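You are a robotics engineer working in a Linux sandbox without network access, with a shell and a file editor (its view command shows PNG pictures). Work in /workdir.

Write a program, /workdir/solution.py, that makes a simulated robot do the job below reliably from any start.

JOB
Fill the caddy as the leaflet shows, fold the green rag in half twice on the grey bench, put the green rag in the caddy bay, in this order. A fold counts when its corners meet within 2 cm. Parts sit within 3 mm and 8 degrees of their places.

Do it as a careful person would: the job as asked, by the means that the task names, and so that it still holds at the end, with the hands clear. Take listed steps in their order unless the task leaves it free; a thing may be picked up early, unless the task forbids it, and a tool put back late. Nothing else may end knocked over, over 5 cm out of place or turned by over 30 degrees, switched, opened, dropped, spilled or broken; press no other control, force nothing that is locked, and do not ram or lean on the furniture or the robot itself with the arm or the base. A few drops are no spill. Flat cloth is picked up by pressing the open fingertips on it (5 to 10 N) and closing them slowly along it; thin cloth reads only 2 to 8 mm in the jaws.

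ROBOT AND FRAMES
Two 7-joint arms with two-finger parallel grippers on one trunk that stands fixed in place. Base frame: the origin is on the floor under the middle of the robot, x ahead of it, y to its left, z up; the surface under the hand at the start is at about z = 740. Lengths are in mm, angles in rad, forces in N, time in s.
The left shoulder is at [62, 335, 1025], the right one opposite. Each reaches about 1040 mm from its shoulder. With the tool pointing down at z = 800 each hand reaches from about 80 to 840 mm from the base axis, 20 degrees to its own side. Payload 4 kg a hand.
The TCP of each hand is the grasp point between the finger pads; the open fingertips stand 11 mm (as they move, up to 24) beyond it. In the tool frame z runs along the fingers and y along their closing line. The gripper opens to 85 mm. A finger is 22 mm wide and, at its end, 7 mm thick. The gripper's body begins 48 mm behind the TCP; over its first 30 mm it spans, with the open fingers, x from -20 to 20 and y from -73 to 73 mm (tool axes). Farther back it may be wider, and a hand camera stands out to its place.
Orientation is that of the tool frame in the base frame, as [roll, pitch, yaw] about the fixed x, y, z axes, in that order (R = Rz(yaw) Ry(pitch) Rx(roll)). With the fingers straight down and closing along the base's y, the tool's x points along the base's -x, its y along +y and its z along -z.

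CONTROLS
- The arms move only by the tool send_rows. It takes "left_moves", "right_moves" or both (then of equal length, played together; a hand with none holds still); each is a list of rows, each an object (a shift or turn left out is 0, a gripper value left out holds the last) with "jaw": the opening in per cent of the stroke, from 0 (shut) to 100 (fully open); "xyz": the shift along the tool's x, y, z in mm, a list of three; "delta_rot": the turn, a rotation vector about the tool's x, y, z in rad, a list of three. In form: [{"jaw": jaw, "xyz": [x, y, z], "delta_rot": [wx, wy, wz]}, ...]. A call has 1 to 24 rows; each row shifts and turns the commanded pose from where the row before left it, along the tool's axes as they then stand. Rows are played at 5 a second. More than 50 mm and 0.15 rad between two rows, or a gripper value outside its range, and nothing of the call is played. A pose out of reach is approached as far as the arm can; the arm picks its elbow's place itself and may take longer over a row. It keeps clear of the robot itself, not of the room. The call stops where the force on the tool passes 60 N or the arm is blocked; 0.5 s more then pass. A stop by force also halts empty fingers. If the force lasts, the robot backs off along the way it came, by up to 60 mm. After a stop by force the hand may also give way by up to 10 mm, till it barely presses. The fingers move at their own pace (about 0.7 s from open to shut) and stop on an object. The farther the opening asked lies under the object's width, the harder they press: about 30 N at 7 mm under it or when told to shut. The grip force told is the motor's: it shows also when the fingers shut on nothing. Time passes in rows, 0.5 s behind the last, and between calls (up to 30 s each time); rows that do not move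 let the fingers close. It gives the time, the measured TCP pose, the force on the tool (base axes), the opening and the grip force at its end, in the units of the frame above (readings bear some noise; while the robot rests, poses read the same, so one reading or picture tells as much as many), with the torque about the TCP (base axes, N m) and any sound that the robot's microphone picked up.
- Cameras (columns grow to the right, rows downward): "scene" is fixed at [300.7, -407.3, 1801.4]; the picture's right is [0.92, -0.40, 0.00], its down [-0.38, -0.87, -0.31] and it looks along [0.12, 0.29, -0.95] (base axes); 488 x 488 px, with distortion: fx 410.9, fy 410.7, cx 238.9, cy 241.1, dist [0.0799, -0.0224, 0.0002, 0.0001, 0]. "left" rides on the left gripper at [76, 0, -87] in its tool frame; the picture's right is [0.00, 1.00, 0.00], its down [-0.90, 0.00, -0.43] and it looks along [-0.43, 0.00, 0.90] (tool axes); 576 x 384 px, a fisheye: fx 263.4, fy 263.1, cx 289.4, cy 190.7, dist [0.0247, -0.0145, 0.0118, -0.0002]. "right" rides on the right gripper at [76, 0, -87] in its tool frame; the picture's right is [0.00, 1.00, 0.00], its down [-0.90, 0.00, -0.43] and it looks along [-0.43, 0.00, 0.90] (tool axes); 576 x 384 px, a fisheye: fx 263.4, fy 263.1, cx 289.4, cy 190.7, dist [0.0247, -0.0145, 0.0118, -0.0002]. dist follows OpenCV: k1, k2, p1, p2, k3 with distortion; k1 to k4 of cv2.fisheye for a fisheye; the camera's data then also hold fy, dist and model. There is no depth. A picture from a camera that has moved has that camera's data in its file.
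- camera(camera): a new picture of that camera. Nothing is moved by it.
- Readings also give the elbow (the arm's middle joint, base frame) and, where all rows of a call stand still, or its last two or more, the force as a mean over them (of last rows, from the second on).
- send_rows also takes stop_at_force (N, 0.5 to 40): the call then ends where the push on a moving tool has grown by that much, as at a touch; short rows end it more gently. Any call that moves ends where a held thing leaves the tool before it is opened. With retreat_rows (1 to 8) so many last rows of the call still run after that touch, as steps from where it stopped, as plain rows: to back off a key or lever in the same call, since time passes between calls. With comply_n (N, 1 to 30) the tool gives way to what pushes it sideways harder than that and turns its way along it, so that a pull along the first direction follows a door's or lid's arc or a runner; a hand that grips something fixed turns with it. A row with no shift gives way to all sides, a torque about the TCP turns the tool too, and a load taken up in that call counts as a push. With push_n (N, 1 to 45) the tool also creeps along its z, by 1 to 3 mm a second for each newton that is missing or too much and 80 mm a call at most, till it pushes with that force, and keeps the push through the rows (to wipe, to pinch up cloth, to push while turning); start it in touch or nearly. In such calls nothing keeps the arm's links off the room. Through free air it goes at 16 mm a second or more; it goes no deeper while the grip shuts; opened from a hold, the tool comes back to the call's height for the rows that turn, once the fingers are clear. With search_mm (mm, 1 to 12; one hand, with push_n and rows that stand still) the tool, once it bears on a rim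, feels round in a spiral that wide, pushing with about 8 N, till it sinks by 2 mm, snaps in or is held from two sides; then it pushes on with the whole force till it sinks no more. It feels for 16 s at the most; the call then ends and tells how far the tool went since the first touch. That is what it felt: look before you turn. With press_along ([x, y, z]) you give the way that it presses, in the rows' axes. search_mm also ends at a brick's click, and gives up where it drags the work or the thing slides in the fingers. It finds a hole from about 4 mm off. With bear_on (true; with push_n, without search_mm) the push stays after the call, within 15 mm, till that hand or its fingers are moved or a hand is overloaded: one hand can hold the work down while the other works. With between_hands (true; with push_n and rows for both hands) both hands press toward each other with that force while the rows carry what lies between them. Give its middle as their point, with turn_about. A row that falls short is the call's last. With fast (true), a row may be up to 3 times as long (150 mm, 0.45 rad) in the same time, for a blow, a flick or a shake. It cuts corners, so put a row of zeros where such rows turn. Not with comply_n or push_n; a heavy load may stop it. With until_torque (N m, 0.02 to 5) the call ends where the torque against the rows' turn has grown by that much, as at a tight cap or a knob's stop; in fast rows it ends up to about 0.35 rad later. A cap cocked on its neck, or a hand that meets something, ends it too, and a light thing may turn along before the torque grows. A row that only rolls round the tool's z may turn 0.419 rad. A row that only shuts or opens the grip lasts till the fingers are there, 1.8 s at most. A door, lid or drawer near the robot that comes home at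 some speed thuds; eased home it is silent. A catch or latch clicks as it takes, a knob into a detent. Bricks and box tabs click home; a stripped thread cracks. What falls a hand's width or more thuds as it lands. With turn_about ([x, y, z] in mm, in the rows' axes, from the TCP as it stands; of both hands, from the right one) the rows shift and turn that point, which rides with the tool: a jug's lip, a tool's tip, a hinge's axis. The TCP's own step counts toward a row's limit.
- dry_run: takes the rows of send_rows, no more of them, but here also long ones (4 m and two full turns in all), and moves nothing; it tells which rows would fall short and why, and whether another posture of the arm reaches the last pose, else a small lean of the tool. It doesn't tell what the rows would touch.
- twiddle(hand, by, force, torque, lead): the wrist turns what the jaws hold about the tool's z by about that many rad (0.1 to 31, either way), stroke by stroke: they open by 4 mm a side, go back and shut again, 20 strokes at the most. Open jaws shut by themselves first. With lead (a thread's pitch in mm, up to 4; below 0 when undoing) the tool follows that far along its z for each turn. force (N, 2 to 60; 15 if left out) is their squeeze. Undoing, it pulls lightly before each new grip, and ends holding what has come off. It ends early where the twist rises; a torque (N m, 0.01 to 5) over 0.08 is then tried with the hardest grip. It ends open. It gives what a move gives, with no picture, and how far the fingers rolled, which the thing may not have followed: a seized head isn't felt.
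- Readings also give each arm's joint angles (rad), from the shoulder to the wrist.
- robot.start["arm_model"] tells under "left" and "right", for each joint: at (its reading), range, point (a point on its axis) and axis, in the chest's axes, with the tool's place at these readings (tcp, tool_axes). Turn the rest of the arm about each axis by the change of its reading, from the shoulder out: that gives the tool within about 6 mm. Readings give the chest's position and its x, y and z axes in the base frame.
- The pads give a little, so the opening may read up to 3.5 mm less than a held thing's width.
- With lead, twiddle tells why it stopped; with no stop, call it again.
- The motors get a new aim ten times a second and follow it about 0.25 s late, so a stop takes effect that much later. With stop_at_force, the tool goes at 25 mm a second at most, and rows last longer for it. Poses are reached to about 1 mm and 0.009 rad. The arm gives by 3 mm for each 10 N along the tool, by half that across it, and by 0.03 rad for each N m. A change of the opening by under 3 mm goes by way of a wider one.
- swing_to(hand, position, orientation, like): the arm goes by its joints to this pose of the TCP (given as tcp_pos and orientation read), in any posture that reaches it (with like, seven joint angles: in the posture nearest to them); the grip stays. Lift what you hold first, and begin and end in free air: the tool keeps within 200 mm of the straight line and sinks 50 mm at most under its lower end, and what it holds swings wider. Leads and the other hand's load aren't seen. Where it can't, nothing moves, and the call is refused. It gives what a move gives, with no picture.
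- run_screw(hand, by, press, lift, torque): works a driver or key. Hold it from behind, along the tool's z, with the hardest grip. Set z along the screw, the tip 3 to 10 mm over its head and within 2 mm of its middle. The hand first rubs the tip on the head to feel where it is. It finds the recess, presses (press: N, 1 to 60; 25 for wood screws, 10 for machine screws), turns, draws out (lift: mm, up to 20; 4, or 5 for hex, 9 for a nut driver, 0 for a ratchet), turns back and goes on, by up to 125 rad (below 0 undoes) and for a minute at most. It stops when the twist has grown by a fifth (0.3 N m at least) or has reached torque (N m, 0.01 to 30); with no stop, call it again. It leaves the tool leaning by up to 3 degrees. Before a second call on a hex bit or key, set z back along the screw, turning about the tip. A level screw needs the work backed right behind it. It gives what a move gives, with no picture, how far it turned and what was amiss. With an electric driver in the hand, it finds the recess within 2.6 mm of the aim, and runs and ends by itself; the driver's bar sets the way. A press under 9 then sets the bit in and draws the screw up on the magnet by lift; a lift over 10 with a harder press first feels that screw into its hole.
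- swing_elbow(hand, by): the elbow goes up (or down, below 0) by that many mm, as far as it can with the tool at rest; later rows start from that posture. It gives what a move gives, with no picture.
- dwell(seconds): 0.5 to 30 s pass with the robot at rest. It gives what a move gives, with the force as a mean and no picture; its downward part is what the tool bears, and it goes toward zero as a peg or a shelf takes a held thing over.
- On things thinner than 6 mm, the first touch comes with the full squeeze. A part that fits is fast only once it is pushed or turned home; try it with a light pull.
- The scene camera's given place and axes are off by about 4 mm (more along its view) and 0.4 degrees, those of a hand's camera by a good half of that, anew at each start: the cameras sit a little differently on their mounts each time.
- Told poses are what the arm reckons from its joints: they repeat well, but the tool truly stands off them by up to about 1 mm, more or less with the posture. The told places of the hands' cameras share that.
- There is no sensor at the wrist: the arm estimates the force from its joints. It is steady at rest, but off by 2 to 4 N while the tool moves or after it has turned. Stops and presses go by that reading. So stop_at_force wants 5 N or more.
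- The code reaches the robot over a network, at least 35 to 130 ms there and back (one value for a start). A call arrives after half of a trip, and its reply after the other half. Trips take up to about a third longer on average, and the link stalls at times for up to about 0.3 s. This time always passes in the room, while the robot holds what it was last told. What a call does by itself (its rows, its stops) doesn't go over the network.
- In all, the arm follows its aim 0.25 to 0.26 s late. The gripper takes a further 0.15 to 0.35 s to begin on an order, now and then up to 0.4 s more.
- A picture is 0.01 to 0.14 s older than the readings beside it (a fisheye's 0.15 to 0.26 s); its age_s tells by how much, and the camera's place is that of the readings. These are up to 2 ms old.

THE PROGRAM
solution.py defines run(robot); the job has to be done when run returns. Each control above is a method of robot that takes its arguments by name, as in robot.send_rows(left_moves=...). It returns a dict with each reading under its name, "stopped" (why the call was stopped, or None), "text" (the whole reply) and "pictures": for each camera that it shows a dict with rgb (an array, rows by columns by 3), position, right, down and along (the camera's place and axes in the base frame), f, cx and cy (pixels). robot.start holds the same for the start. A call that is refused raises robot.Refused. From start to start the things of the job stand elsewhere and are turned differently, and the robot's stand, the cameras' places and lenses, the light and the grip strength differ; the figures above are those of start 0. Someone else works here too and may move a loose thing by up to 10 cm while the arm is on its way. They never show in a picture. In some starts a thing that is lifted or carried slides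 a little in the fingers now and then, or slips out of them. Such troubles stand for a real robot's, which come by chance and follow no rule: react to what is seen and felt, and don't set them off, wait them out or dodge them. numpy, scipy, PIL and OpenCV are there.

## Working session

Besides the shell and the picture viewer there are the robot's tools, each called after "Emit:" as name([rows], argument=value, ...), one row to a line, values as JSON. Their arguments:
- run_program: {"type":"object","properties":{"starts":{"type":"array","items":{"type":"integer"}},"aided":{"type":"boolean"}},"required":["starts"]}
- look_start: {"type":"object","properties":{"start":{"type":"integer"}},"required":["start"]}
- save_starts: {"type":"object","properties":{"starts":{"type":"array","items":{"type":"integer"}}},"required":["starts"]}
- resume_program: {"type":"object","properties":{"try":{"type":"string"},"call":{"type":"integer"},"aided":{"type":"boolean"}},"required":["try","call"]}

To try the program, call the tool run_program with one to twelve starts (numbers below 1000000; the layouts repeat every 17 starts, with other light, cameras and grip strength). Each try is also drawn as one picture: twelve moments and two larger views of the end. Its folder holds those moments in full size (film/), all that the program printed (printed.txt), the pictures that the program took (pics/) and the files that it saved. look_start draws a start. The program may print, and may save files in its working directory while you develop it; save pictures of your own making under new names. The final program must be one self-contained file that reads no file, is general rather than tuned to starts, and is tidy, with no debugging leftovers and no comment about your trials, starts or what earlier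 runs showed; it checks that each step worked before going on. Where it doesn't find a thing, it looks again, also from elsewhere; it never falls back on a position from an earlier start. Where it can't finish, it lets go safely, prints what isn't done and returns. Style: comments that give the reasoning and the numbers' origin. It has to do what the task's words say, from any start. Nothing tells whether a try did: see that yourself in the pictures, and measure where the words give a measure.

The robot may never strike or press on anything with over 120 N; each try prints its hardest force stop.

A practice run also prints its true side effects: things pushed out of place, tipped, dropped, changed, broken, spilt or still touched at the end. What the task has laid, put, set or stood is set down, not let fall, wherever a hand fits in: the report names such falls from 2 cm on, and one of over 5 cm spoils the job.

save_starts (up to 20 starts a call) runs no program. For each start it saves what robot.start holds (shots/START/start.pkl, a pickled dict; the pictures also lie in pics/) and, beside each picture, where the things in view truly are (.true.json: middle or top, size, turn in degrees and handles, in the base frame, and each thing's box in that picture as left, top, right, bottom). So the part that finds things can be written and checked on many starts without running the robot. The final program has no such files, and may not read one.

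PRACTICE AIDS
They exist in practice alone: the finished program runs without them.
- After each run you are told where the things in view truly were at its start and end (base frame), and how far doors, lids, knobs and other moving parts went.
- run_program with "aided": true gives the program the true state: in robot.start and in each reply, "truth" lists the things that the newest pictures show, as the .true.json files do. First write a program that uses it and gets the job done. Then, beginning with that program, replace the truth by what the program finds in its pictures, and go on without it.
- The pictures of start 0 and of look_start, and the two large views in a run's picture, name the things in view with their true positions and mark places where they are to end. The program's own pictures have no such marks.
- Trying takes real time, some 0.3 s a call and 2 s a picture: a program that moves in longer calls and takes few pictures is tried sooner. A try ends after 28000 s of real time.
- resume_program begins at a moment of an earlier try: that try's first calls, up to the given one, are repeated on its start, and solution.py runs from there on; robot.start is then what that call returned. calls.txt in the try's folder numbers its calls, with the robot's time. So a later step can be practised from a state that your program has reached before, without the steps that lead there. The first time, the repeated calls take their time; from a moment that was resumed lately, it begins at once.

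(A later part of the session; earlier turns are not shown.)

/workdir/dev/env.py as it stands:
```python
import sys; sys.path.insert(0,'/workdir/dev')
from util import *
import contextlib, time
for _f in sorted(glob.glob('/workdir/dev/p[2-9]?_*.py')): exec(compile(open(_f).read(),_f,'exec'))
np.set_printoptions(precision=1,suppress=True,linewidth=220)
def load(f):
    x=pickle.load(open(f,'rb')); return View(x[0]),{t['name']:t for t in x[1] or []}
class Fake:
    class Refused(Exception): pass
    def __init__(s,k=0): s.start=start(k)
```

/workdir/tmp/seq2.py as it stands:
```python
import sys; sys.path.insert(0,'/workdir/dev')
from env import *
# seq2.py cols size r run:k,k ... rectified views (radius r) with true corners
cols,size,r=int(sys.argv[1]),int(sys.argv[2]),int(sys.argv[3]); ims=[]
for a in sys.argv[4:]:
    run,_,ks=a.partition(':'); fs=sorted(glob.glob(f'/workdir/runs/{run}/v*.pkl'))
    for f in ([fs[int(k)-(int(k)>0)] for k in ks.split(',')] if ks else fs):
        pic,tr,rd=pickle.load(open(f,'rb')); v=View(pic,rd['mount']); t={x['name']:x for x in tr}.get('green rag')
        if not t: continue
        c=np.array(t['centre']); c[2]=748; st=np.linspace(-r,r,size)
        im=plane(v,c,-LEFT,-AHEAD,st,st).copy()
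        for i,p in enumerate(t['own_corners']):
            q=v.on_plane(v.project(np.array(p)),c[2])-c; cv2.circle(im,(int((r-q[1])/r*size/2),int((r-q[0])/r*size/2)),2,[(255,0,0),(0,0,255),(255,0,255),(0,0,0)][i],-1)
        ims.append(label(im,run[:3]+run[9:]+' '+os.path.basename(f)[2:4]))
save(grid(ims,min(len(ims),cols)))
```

```bash
cd /workdir; export OMP_NUM_THREADS=1; python3 tmp/seq2.py 8 185 220 053_start3:1,2,3,4,5,6,7,8,9,10,11,12,13,14,15,16 053_start12:1,2,3,4,5,6,7,8,9,10,11,12 053_start8:4,5,6,7,8,9,10,11,12,13 053_start13:2,3,4,5,6,7,8,9,10,11
```

```text
(no output)
```

View /workdir/tmp/a.png

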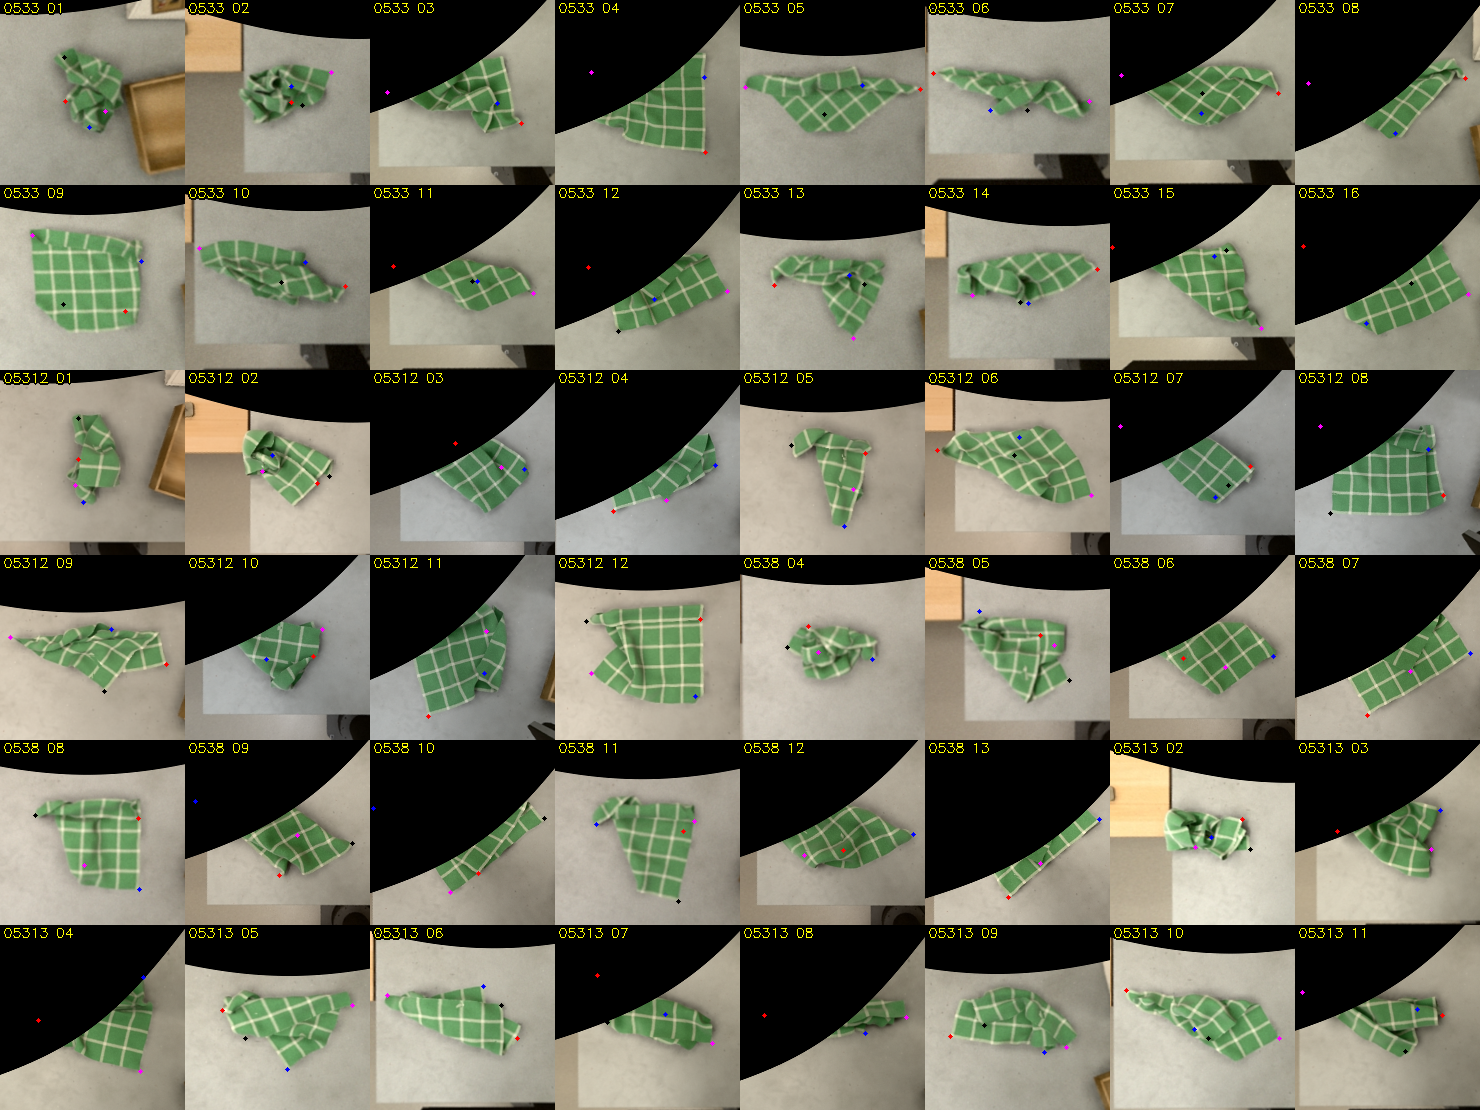

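```bash
cd /workdir; export OMP_NUM_THREADS=1; grep -n "fast" dev/old/*.py dev/*.py | cut -c1-220 | head -20; python3 tmp/seq2.py 7 200 200 053_start0:6,7,9,10 053_start1:12,13,15 053_start5:6,7,9 053_start6:9,10 053_start7:6,7 053_start11:12,13,15,16 053_start13:14,15,17
```

```text
dev/old/p50_rag_Z.py:421:        The hands go forward a little faster than down, so that the lower edge
dev/old/p50_rag_v2.py:422:        The hands go forward a little faster than down, so that the lower edge
dev/old/p50_rag_v3.py:423:        The hands go forward a little faster than down, so that the lower edge
dev/old/p50_rag_v4.py:356:        The hands go forward a little faster than down, so that the lower edge
dev/old/p50_rag_v5.py:357:        The hands go on a little faster than down, so that the lower edge is
dev/old/p50_v1.py:276:        The hands go forward a little faster than down, so that the lower edge
dev/old/p50_v2.py:371:                      fast=True)
dev/old/p50_v2.py:389:        The hands go forward a little faster than down, so that the lower edge
dev/fake.py:18:    def send_rows(s,stop_at_force=None,fast=False,**a):
dev/fake.py:24:                d=np.array(row.get('xyz',[0,0,0.])); w=np.array(row.get('delta_rot',[0,0,0.])); assert np.linalg.norm(d)<=50*(1+2*fast) and np.linalg.norm(w)<=.15*(1+2*fast),row
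dev/p50_rag.py:399:        The hands end at x = `end`. At first they go on much faster than down:
```

View /workdir/tmp/a.png

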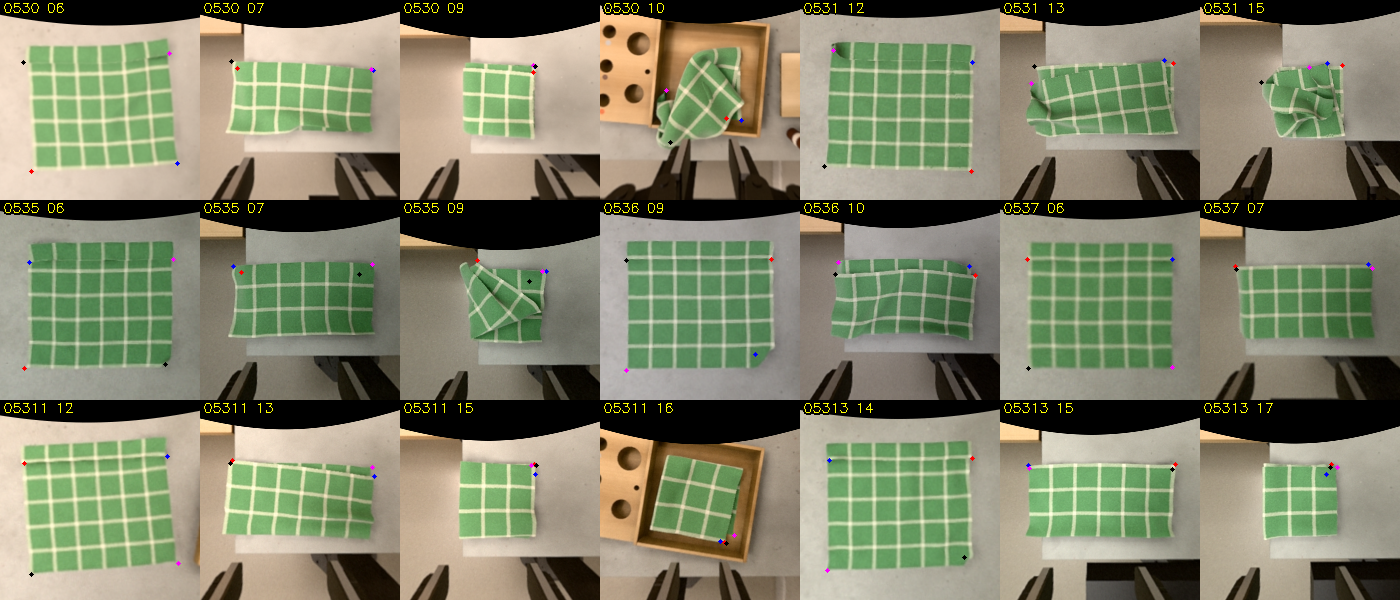

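```bash
cd /workdir/dev; wc -l *.py; cat p50_rag.py
```

```text
     1 arm.py
    15 data.py
    46 dbg.py
    21 dbg_parts.py
    33 dbg_rag.py
     4 ed.py
    10 env.py
    36 fake.py
    28 layouts.py
    13 lg.py
    16 mont.py
   199 p10_geom.py
   359 p20_motion.py
   239 p30_sight.py
   188 p35_things.py
   208 p38_site.py
   330 p40_parts.py
   674 p50_rag.py
   178 r2.py
    46 replay.py
    19 state.py
    14 sum.py
    30 t_drag.py
    14 t_fold2.py
    33 t_guard.py
     6 t_parts.py
    21 t_rag.py
    20 t_scoop.py
    11 t_site.py
    10 t_stow.py
    27 t_survey.py
    22 tops.py
    26 util.py
     1 var.py
  2898 total


# ---------------------------------------------------------- seeing the rag

# The rag's print: six cells a side, each a green field and then a pale line, so
# that one of any two opposite edges ends in a pale hem.
RAG, CELL, LINE = 297.0, 49.5, 7.0


def tints(view):
    """Log ratios green/red and green/blue, zero on grey things, and log brightness."""
    rgb = cv2.GaussianBlur(view.rgb.astype(np.float32), (0, 0), 0.7) + 6
    red, green, blue = np.moveaxis(np.log(rgb), 2, 0)
    a, b = green - red, green - blue
    grey = (np.abs(a) < 0.22) & (np.abs(b) < 0.25) & (rgb[..., 1] > 60)
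    return a - np.median(a[grey]), b - np.median(b[grey]), green


class Corner:
    """One of the rag's own corners, with its edges ahead and back along the outline."""

    def __init__(self, p, ahead, back):
        self.p, self.ahead, self.back = p, ahead, back


class Sheet:
    """The rag as one picture shows it, mapped onto the surface under it."""

    def __init__(self, view, z=BENCH + 2):
        self.view, self.z = view, z
        self.rgb = view.rgb.astype(np.float32)
        self.green = np.minimum(*tints(view)[:2])
        origin = np.array([100.0, -600.0, z])
        x, y = np.meshgrid(np.arange(900.0), np.arange(1400.0), indexing="ij")
        green = self.read(self.green, origin + np.dstack([x, y, 0 * x]))
        core = cv2.erode((green > 0.14).astype(np.uint8), np.ones((9, 9))) > 0
        if core.sum() < 800:
            raise Trouble("the rag is not in view")
        self.level = float(np.median(green[core]))
        mask = cv2.morphologyEx((green > 0.45 * self.level).astype(np.uint8), cv2.MORPH_OPEN,
                                np.ones((3, 3)))
        mask = cv2.morphologyEx(mask, cv2.MORPH_CLOSE,  # bridges the pale lines
                                cv2.getStructuringElement(cv2.MORPH_ELLIPSE, (21, 21)))
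        line = max(cv2.findContours(mask, cv2.RETR_EXTERNAL, cv2.CHAIN_APPROX_NONE)[0],
                   key=cv2.contourArea)
        self.area = cv2.contourArea(line)
        self.origin, self.mask = origin, cv2.drawContours(0 * mask, [line], 0, 1, -1)
        rows, columns = np.nonzero(self.mask[::2, ::2])
        self.points = origin + 2.0 * np.column_stack([rows, columns, 0 * rows])
        self.middle = self.points.mean(0)
        ring = ndimage.gaussian_filter1d(line[:, 0, ::-1].astype(float), 1.5, axis=0, mode="wrap")
        if cv2.contourArea(ring.astype(np.float32), True) < 0:
            ring = ring[::-1]
        ring = np.vstack([ring, ring[:1]])
        run = np.append(0, np.cumsum(np.linalg.norm(np.diff(ring, axis=0), axis=1)))
        at = np.arange(0, run[-1], 2.0)  # anticlockwise, a point every 2 mm
        self.outline = origin + np.column_stack([np.interp(at, run, ring[:, 0]),
                                                 np.interp(at, run, ring[:, 1]), 0 * at])

    def read(self, image, points):
        return sample(image, self.view.project(points))

    def profile(self, image, p, u, steps, half_width):
        """Values at p + steps * u, as the median over a band across u."""
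        across = np.arange(-half_width, half_width + 1, 2.0)[:, None, None] * np.cross(UP, u)
        return np.median(self.read(image, p + np.asarray(steps)[:, None] * u + across), axis=0)

    def along(self, i):
        return self.outline[np.asarray(i) % len(self.outline)]

    def end(self, u):
        """The farthest point along u, and the way into the cloth from there."""
        p = self.outline[np.argmax(self.outline @ u)]
        near = self.points[np.linalg.norm(self.points - p, axis=1) < 55]
        return p, unit(near.mean(0) - p)

    def corners(self):
        """Square bends of the outline where the print starts as it does at an edge."""
        def edge(i, j):
            points = self.along(np.arange(i, j, np.sign(j - i)))
            _, spread, axes = np.linalg.svd(points - points.mean(0), full_matrices=False)
            way = axes[0] * np.sign(axes[0] @ (points[-1] - points[0]))
            return points.mean(0), way, spread[1] / np.sqrt(len(points))

        def cell(p, u, v):
            g = self.profile(self.green, p + 22 * u, v, np.arange(64.0), 15)
            return (min(g[6:35].min(), g[55:].max()) - g[39:52].min()) / max(np.median(g[6:35]), 0.05)

        i = np.arange(len(self.outline))
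        a, b = self.along(i + 12) - self.outline, self.along(i - 12) - self.outline
        inner = np.arctan2(np.cross(a, b)[:, 2], (a * b).sum(1)) % (2 * np.pi)
        found = []
        for k in i[(inner == ndimage.minimum_filter1d(inner, 15, mode="wrap")) & (inner < 2.1)]:
            (p, u, bent_u), (q, v, bent_v) = edge(k + 3, k + 26), edge(k - 3, k - 26)
            if abs(u @ v) > 0.35 or max(bent_u, bent_v) > 2.2:
                continue
            p = p + u * np.linalg.solve(np.column_stack([u, -v])[:2], (q - p)[:2])[0]
            if min(cell(p, u, v), cell(p, v, u)) > 0.35 and norm(p - self.outline[k]) < 9:
                found.append(Corner(p, u, v))
        return found

    def covers(self, points):
        return sample(self.mask, (np.asarray(points) - self.origin)[..., 1::-1]) > 0

    def runs(self):
        """Stretches of the outline that follow a thread, as (first, last) index.

        There the pale lines meet the outline squarely and a cell apart.
        """
        count = len(self.outline)
        i = np.arange(count)
        tangent = self.along(i + 8) - self.along(i - 8)
        tangent /= np.linalg.norm(tangent, axis=1)[:, None]
        depth = np.arange(5, 34, 4.0)[:, None]
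        bands = np.array([self.read(self.green, self.outline[:, None] + depth * way[:, None])
                          for way in np.cross(UP, tangent) + np.multiply.outer([0, -0.17, 0.17], tangent)])
        pale, field = bands.max(2).min(0), np.median(bands[0], axis=1)
        beside = np.minimum(np.roll(field, 7), np.roll(field, -7))
        lines = i[(pale == ndimage.minimum_filter1d(pale, 21, mode="wrap")) & (pale < 0.72 * beside)
                  & (beside > 0.6 * self.level)]

        def linked(a, b):
            chord = self.along(b) - self.along(a)
            return (abs(norm(chord) - CELL) < 9 and (b - a) % count < 32
                    and min(unit(chord) @ tangent[a], unit(chord) @ tangent[b]) > 0.95)

        def reach(a, step):
            beyond = self.along(a + step * np.arange(26)) - self.along(a)
            straight = np.abs(np.cross(beyond, tangent[a % count])[:, 2]) < 4 + np.arange(26) / 8
            return a + step * (np.argmin(np.append(straight, False)) - 1)

        links = {a: b for a, b in zip(lines, np.roll(lines, -1)) if linked(a, b)}
        found = []
        for first in set(links) - set(links.values()):
            last = first
            while last in links:
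                last = links[last]
            found.append((reach(first, -1), reach(first + (last - first) % count, 1)))
        return found

    def inset(self, i, step, ridge):
        """The first place from outline point i on where a pinch has both fingers on the cloth."""
        inward = np.cross(UP, ridge)
        fingers = np.array([way * 26 * inward + x * ridge for way in (-1, 1) for x in (-8, 8)])
        for k in range(9, 40):
            p = self.along(i + step * k) + 32 * inward
            if self.covers(p + fingers).all():
                return p
        return None

    def pale_line(self, p, u, within=9):
        """The middle of the pale line that crosses the way u near p, or None."""
        steps = np.arange(-within - 6, within + 6.1, 0.5)
        g = ndimage.gaussian_filter1d(self.profile(self.green, p, u, steps, 14), 3)
        k = int(np.argmin(g))
        if abs(steps[k]) > within or g[k] > 0.72 * min(g[:k].max(), g[k:].max()):
            return None
        return p + steps[k] * u

    def border(self, p, u, half_width=14):
        """Where the green ends on the way u from p, a point within 40 mm of that edge."""
        steps = np.arange(-40, 40, 0.5)
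        g = self.profile(self.green, p, u, steps, half_width)
        green = np.nonzero(g > 0.62 * self.level)[0]
        if not len(green):
            raise Trouble("the rag's edge is not where its outline is")
        return p + steps[green.max()] * u

    def near_corner(self, guess, out, n):
        """The green's corner near a guess, where an end facing `out` meets the edge facing -n."""
        p, q = self.border(guess + 35 * n, out, 24), self.border(guess - 35 * out, -n, 24)
        return p + n * ((q - p) @ n)

    def colours(self):
        """The print's pale and its green."""
        rgb = self.read(self.rgb, self.points)
        return np.array([np.median(rgb[rgb[:, 0] >= np.percentile(rgb[:, 0], 90)], axis=0),
                         np.median(rgb, axis=0)])

    def rim(self, p, u):
        """Where the cloth ends on the way u from p: a pale hem may lie outside the green."""
        border, steps = self.border(p, u, 12), np.arange(0, 20, 0.5)
        rgb = self.profile(self.rgb, border, u, steps, 12)
        ground = rgb[-8:].mean(0)
        cloth = np.linalg.lstsq((self.colours - ground).T, (rgb - ground).T, rcond=None)[0].sum(0)
        return border + steps[np.argmax(cloth < 0.5)] * u

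    def hemmed(self, a, b):
        """Whether the edge that runs anticlockwise from a to b ends in a pale hem."""
        out = np.cross(unit(b - a), UP)
        widths = [(self.rim(p, out) - self.border(p, out, 12)) @ out for p in np.linspace(a, b, 14)[2:-2]]
        return np.percentile(widths, 60) > 0.6 * LINE

    def breadth(self, p, u):
        """How broad the folded cloth is along u through p, a point midway."""
        return float((self.rim(p + RAG / 4 * u, u) - self.rim(p - RAG / 4 * u, -u)) @ u)

    def rectangle(self):
        """Middle, long axis, the two side lengths and the share of it that is green."""
        middle, size, angle = cv2.minAreaRect(self.outline[:, :2].astype(np.float32))
        axis = heading(np.radians(angle) + (np.pi / 2 if size[1] > size[0] else 0))
        return at_height(middle, self.z), axis, max(size), min(size), self.area / np.prod(size)

    def midline(self, first, last):
        """Ends of the middle line that runs beside a stretch of the outline.

        None unless that is a whole free edge and the cloth is flat to well beyond
        the line: full width, and the printed lines at their pitch.
        """
        if last - first < 125:
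            return None
        edge = self.along(np.arange(first + 8, last - 7))
        e = unit(edge[-20:].mean(0) - edge[:20].mean(0))
        n = np.cross(UP, e)
        local = (self.points - edge.mean(0)) @ np.column_stack([e, n])
        low, high = np.percentile(local[(local[:, 1] > 20) & (local[:, 1] < 200), 0], [0.5, 99.5])
        covered = ((local > [low, 0]) & (local < [high, 220])).all(1).sum() * 4 / ((high - low) * 220)
        if abs(high - low - (RAG - LINE)) > 13 or covered < 0.93:
            return None
        a, b = (edge.mean(0) + x * e for x in (low, high))
        hem = self.hemmed(a, b)
        ends = []
        for corner, out in ((a, -e), (b, e)):
            p = self.border(corner - 27 * out, -n) - LINE / 2 * n
            if not self.covers([p + 235 * n]).all():  # a deeper flap would not drop open
                return None
            for _ in range(3):
                p = self.pale_line(p + CELL * n, n, 6)
                if p is None:
                    return None
            # The middle is one border of the third line: the one away from the hem.
            ends.append(self.border(p + 20 * n, out, 10) - n * (20 + (LINE if hem else -LINE) / 2))
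        return ends if abs(norm(ends[1] - ends[0]) - (RAG - LINE)) < 14 else None


# -------------------------------------------------------- handling the rag

class Hold:
    """A pinch at a point: the fingertips slide and raise a pleat along `ridge`."""

    WIDTH = 48.0

    def __init__(self, hand, p, ridge, tilt=np.zeros(3)):
        self.hand, self.p = hand, p
        side = angle_of(ridge)
        self.side = side + np.pi * (abs(wrap(side - hand.bearing(p))) > 2.5)
        self.leaning = {"along": self.side, "tilt": tilt}

        def place(R):  # a leaning fingertip touches with a corner, 11 mm off its middle
            return p + 4 * UP - R @ [-11 * np.clip(R[2, 0] / 0.15, -1, 1), 0, finger_length(self.WIDTH)]

        self.down = Goal(*hand.least_lean(place, self.side, **self.leaning), speed=60)

    def approach(self, height):
        return [self.hand.tip_at(self.p + height * UP, self.side, jaw=self.WIDTH, tilt=self.leaning["tilt"]),
                self.hand.tip_at(self.p + 30 * UP, self.side, **self.leaning), self.down]


class RagWork:
    """Spreads the rag, folds it twice and lays it in the bay."""

    PLEAT = 24.0  # half of a pinch's opening stands between the pads
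    JUT = 26.0  # how far an end that is to be gripped juts over the bench's side
    # Jaw readings: a layer squeezes to 1.1 mm, and a pleat or a folded edge has two.
    HELD, SINGLE = 1.4, 2.7
    GROUND = ("bench", "bay", "next table")

    def __init__(self, rig, site):
        self.rig, self.site = rig, site
        self.left, self.right = rig.hands
        self.rounds = 0  # counts the tries, so that each differs from the last

    # The free part of the bench: left of the caddy, and not too near the left shoulder.
    near = property(lambda self: max(self.site.front + 35, 330))
    low = property(lambda self: self.site.caddy.left)
    high = property(lambda self: self.site.left)
    mid = property(lambda self: min(self.low + 235, (self.low + self.high) / 2 + 5))

    # -- moves

    def look_down(self, hand, x, y, distance, side=0.0, z=BENCH + 2):
        goal = hand.aim(np.array([x, y, BENCH]), distance, side)
        try:
            hand.go(hand.shifted(UP * max(900 - hand.tip[2], 0), jaw=60), goal)
        except Blocked:
            hand.travel(goal, jaw=60)
        return Sheet(hand.look(), z)

    def make_room(self, room):
        """The right hand waits high up, so far right of the caddy's left end."""
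        right = self.right
        aside = right.tip_at(np.array([self.near + 60, max(self.low - room, -520), 1050]), 0.6, jaw=60)
        if norm(right.p - aside.p) > 20:
            try:
                right.go(right.shifted(UP * max(930 - right.tip[2], 0) - 20 * LEFT), aside)
            except Blocked:
                self.site.retreat()
< truncated lines 335-429 >
...p, side, speed in stops]
                     for hand, way in ((left, 1), (right, -1))}, touching=self.GROUND)

    def lay_out(self, hang=245.0, end=None, way=1, left_at=None):
        """Lift what both hands hold, draw it taut and lay it down trailing, ahead (1) or back (-1).

        The hands end at x = `end`. At first they go on much faster than down:
        that drags the lower edge flat, whose corners would else be rolled under.
        """
        rig, left, right = self.rig, self.left, self.right
        end = self.near + 275 if end is None else end
        start, span = end - way * (hang + 62), max(norm(left.tip - right.tip) - 10, 88)
        rig.go({hand: [hand.shifted(70 * UP, 150)] for hand in rig.hands}, touching=self.GROUND)
        self.abreast(span, (start + 45 * way, hang + 55, 180))
        pull = [{"xyz": (left.R.T @ LEFT * 10).tolist()}] * int((430 - span) / 10 + 1)
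        taut = rig.send({left: pull}, stop_at_force=5.5)
        span = max(norm(left.tip - right.tip) - 7, 88)
        if not taut or min(left.width, right.width) < 0.6:
            raise Trouble("the rag slipped")
        self.abreast(span, (start, hang + 30, 150), left_at=left_at)
        rig.wait(1.0)
        self.abreast(span, (start, hang + 12, 120), (start + 90 * way, hang - 25, 120), (end, 13, 120),
                     left_at=left_at)

    def recover(self, trouble):
        """Set down whatever the hands hold, on the free part of the bench, and lift them clear."""
        print(f"trying again: {trouble}")
        left, right = self.left, self.right
        aloft = [hand for hand in (right, left) if 0.5 < hand.width < 15 and hand.tip[2] > BENCH + 40]
        if len(aloft) == 2:
            with contextlib.suppress(Trouble):
                self.abreast(max(norm(left.tip - right.tip) - 10, 88), (self.near + 230, 20, 150))
                aloft = []
        for hand in self.rig.hands:
            if hand not in aloft[-1:]:
                hand.grip(36)
        for hand in aloft[-1:]:
            with contextlib.suppress(Trouble):
                self.site.retreat(but=hand)
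                down = np.array([self.near + 200, self.mid, BENCH + 30])
                hand.travel(hand.tip_at(down + [-120, 0, 300], hand.bearing(down)))
                hand.go(hand.tip_at(down, speed=150))
            hand.grip(36)
        self.site.retreat()

    # -- spreading

    def ends(self, sheet):
        """Choices for one pinch of the left hand: corners first, then ends, then anywhere."""
        turns = 2.4 * (self.rounds + np.arange(8))  # the golden angle spreads them evenly
        ends = [(c.p, unit(c.ahead + c.back)) for c in sheet.corners()][self.rounds % 3:]
        for p, inward in ends + [sheet.end(heading(angle)) for angle in turns]:
            yield [(self.left, p + 32 * inward, -inward)]
        for p, angle in zip(np.random.default_rng(self.rounds).permutation(sheet.points), np.arange(60)):
            yield [(self.left, p, heading(angle))]

    def draw_out(self, choices):
        """Hang the rag from the left hand and lay it down trailing.

        Gives the place and the way from which it was drawn; the hand still holds.
        """
        left = self.left
        if not self.take(choices):
            raise Trouble("the hand finds no place to take the rag")
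        # The rag hangs up to 390 mm long; on a narrow bench it is laid askew.
        side = np.arcsin(np.clip((self.high - self.low - 90) / 400, 0.55, 0.97))
        way, first = heading(side), np.array([self.near + 30, self.low + 45, BENCH])
        over = np.array([self.near + 110, self.mid, 960])
        if left.tip[1] < self.low + 20:  # it must not be dragged through the caddy
            over[2] = BENCH + 420
            lift = [left.shifted(60 * UP, 100), left.tip_at(at_height(left.tip, over[2]))]
        else:
            lift = [left.shifted(30 * UP + 30 * unit(over - left.tip), 100)]
        left.go(*lift, left.tip_at(over), left.tip_at(first + 70 * way + 405 * UP, side),
                left.tip_at(first + 395 * UP, side, 100), touching=self.GROUND)
        self.rig.wait(0.8)
        left.go(left.tip_at(first + 400 * way + 25 * UP, speed=150))
        return first, way

    def beside_tip(self, sheet, way):
        """Choices for the right hand near the trailing corner, those well off the diagonal first."""
        tip, inward = sheet.end(-way)
        aside = np.cross(inward, UP)
        for (deep, wide), sign, turned in itertools.product(
                ((85, 45), (72, 36), (60, 25), (45, 12), (32, 0)), (1, -1), (0, -0.5, 0.5)):
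            p = tip + deep * inward + sign * wide * aside
            ridge = heading(angle_of(way) + turned)
            if not wide or sheet.covers(p + np.outer([-30, 30], np.cross(UP, ridge))).all():
                yield [(self.right, p, ridge)]

    def open_up(self, sheet):
        """Get two neighbouring corners into the hands and lay the rag down from them.

        Whatever hangs lowest is a corner, and it trails last when the rag is laid
        down. So hanging it from anywhere yields a corner for the left hand. Hung
        taut between that and a place beside the opposite corner, the rag makes two
        flaps of unequal length; the longer one's tip is a neighbouring corner.
        """
        left, right = self.left, self.right
        first, way = self.draw_out(self.ends(sheet))
        if self.rounds == 1 or left.width > self.SINGLE or not sheet.corners():
            self.let_go(left)
            sheet = self.look_down(left, *(first + 170 * way)[:2], 480)
            tip, inward = sheet.end(-way)
            ends = [[(left, tip + 32 * inward, turn(UP * angle) @ -inward)] for angle in (0, 0.6, -0.6, np.pi)]
            first, way = self.draw_out(itertools.chain(ends, self.ends(sheet)))
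        if self.take(self.beside_tip(self.look_down(right, *(first + 130 * way)[:2], 380, 0.6), way)):
            self.lay_out()
            self.let_go(right)
            tip, inward = self.look_down(right, self.near + 110, right.tip[1] + 50, 340, 0.6).end(-AHEAD)
            edge = unit((left.tip - tip) * [1, 1, 0])
            place = tip + 22 * edge + 30 * np.cross(edge, UP) * np.sign(np.cross(edge, UP) @ inward)
            ridges = [(turn(UP * angle) @ edge, lean) for angle, lean in ((0, 0), (0.4, 0), (0.8, 0.3), (1.3, 0.3))]
            if self.take([(right, place, ridge, toward(ridge, lean))] for ridge, lean in ridges):
                self.lay_out()
        self.let_go(*[hand for hand in self.rig.hands if hand.width < 20])

    def edge_holds(self, sheet):
        """Choices of pinches at both ends of a straight edge that faces the robot."""
        for first, last in sorted(sheet.runs(), key=lambda run: run[0] - run[1]):
            e = unit(sheet.along(last) - sheet.along(first))
            a, b = sheet.inset(first, 1, e), sheet.inset(last, -1, e)
            if e[1] < -0.6 and last - first > 85 and a is not None and b is not None:
                yield from self.across(a, b)

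    def middle_holds(self, sheet):
        """Choices of pinches at both ends of a middle line, if the cloth is flat."""
        for ends in filter(None, (sheet.midline(*run) for run in sheet.runs())):
            a, b = sorted(ends, key=lambda p: p @ heading(1.0))
            # The half that lands first is dragged, and so falls short; it is given that much more.
            e, shift = unit(b - a), SHIFT * np.cross(unit(b - a), UP)
            yield from self.across(a + 20 * e + shift, b - 20 * e + shift)

    def spread(self, tries=0):
        """Work the rag flat, till the hands hold its middle line.

        Once it is open, so many `tries` are spent on hanging it from the edge
        that has trailed: each lets the folds along the other edge drop out.
        """
        while True:
            sheet = self.see(self.near + 155, self.mid, 510)
            if self.take(self.middle_holds(sheet)):
                return
            tries -= 1
            if tries >= 0 and self.take(self.edge_holds(sheet)):
                self.lay_out()
                self.let_go(self.left, self.right)
            else:
                self.rounds += 1
                self.open_up(sheet)
                tries = 4

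    # -- folding

    def fold_once(self):
        """Lift the flat cloth by its middle line: the halves hang side by side.

        It is laid down towards the robot, so that the far half, which may still
        have had a flap, comes to lie on top and in view.
        """
        self.lay_out(RAG / 2 - self.PLEAT, max(self.site.front + 60, 275), -1, self.high + 5)
        self.let_go(self.left, self.right, sweep=2 * UP - 40 * AHEAD, width=26)

    def half(self):
        """The once-folded rag: sheet, middle, and the way along the crease."""
        sheet = self.see(self.site.front + 140, self.high - 100, 300, room=600)
        middle, axis, long, short, filled = sheet.rectangle()
        if not (RAG - 20 < long < RAG + 10 and RAG / 2 - 16 < short < RAG / 2 + 11 and filled > 0.87):
            raise Trouble(f"the first fold came out {long:.0f} by {short:.0f} mm")
        return sheet, middle, axis * np.sign(axis[1])

    def take_overhang(self, edge, out):
        """Grip the cloth that juts over the bench at `edge`, one finger from below.

        On the bench a fingertip rides over the lowest layer; here it gets under all.
        """
        left, side, width = self.left, angle_of(np.cross(out, UP)), 80.0
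        jut = edge[1] - self.high

        def goal(y, z, width, speed):  # for the tip of the lower pad
            pad = at_height(edge, BENCH + z) + (y - jut) * out
            pose = left.least_lean(lambda R: pad - R @ [0, -width / 2, finger_length(width)], side,
                                   along=side, tilt=toward(-out, 0.9))
            return Goal(*pose, jaw=width, speed=speed)

        under = -0.8 * jut - 16  # the slanted pad then passes beneath the cloth's edge
        left.go(goal(jut + 22, 170, width, 200), goal(jut + 22, 30, width, 200),
                goal(jut + 22, under, width, 100))
        left.go(goal(11, under, width, 50), goal(6, 2, width, 50),
                *[goal(5, 2, w, 50) for w in np.linspace(width, 0, 11)[1:]], touching=["bench"])
        left.grip(0)
        if left.width < self.HELD:
            raise Trouble("the fingers missed the rag's end")

    def rolled(self, point, way, roll, side, speed=90):
        """The goal for the left fingertips at a point, with the wrist tipped along a way."""
        return self.left.tip_at(point, side, speed, along=side, tilt=toward(-way, roll))

    def fold_again(self):
        """Carry the half's left end over onto the right one.

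        It is first drawn out so far that the new crease comes to jut over the
        bench's side: only there can all four layers be gripped as they lie.
        """
        left = self.left
        sheet, middle, e = self.half()
        n = np.cross(UP, e)  # from the free edges to the crease
        free, taken = (sheet.near_corner(middle + way * RAG / 2 * e - RAG / 4 * n, way * e, n) for way in (-1, 1))
        # The pale hem lies outside the green that was measured, at one end or the other.
        hem = LINE * sheet.hemmed(free + 115 * n, free + 5 * n)
        self.take_overhang(taken + 62 * n, e)
        side, across, length = left.side, (left.tip - taken) @ n, (left.tip - free) @ e + hem
        origin = at_height(left.tip + e * (self.high - left.tip[1]) / e[1], BENCH)

        def at(y, z, roll, speed=90):
            return self.rolled(origin + y * e + z * UP, e, roll, side, speed)

        left.go(at(15, 35, 0.7), at(100, 95, 0.3), at(60, 108, 0.1), at(self.JUT + 10, 110, 0.0),
                touching=["bench"])
        guess = origin + (self.JUT - RAG / 2) * e - across * n
        free = Sheet(left.look()).near_corner(guess, -e, n)
        origin = at_height(free, BENCH) + across * n + (RAG - length - hem) * e
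        left.go(at(88, 98, -0.3), at(38, 62, -0.8), at(6, 36, -0.9), at(-LAST, 19, -0.9), touching=["bench"])
        self.slip_off(left)

    def quarter(self, sheet):
        """Middle and axis of the twice-folded rag.

        Corners that miss each other by 2 cm widen its outline by half of that.
        """
        middle, axis, long, short, filled = sheet.rectangle()
        breadths = [sheet.breadth(middle + x * np.cross(UP, u), u)
                    for u in (axis, np.cross(UP, axis)) for x in (-CELL, CELL)]
        self.breadths = breadths
        if not (short > RAG / 2 - 20 and long < RAG / 2 + 14 and filled > 0.86):
            raise Trouble(f"the folded rag measures {long:.0f} by {short:.0f} mm")
        return middle, axis

    # -- stowing

    def bay_goals(self, hang):
        """The way down behind the bay's wall, over it and across the bay, the rag trailing."""
        caddy = self.site.caddy
        ways = sorted((heading(caddy.yaw + k * np.pi / 2) for k in (1, -1)), key=lambda u: -u @ heading(0.4))
        stops = [(-125, hang + 45), (-125, hang + 12), (-85, hang + 5), (-40, hang - 22), (15, 48),
                 (hang - RAG / 4 - 14, 15)]
        for way in ways:
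            with contextlib.suppress(Blocked):
                side = angle_of(way) - np.pi / 2
                goals = [self.rolled(caddy.bay + x * way + z * UP, way, 0.0, side) for x, z in stops]
                if min(self.rig.gap({self.left: self.left.balls(goal.p, goal.R, 32, laden=False)}, ["bay"])[0]
                       for goal in goals) > 3:
                    return way, goals
        raise Trouble("the hand does not fit into the bay")

    def stow(self):
        """Take the folded rag by its last crease and lay it in the bay."""
        left = self.left
        sheet = self.see(self.site.front + 130, self.high - 50, 280, room=600, z=BENCH + 5)
        middle, axis = self.quarter(sheet)
        out = max((axis, -axis, np.cross(UP, axis), np.cross(axis, UP)), key=lambda u: u[1])
        self.take_overhang(sheet.border(middle + RAG / 4 * out, out, 40), out)
        hang = (left.tip - sheet.border(middle - RAG / 4 * out, -out, 40)) @ out
        left.go(self.rolled(left.tip + 55 * UP, out, 0.6, left.side),
                left.tip_at(left.tip + 170 * UP - 50 * out), left.tip_at(left.tip + 300 * UP - 120 * out),
                touching=["bench"])
        way, goals = self.bay_goals(hang)
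        left.load = np.array([(x, 0, Hand.SHUT + hang - 22, 22) for x in range(-60, 61, 30)], float)
        try:
            left.travel(goals[0])
        finally:
            left.load = np.empty((0, 4))
        self.rig.wait(1.0)
        left.go(*goals[1:], touching=["bay"])
        self.let_go(left, sweep=36 * way + 24 * UP)

    def check_stowed(self):
        caddy = self.site.caddy
        sheet = Sheet(self.left.view(caddy.bay, 270, (0.0, -0.7, 0.7)), caddy.bay[2] + 5)
        if not caddy.covers(sheet.outline, 4).all():
            raise Trouble("the rag is not all in the bay")
        self.quarter(sheet)
```

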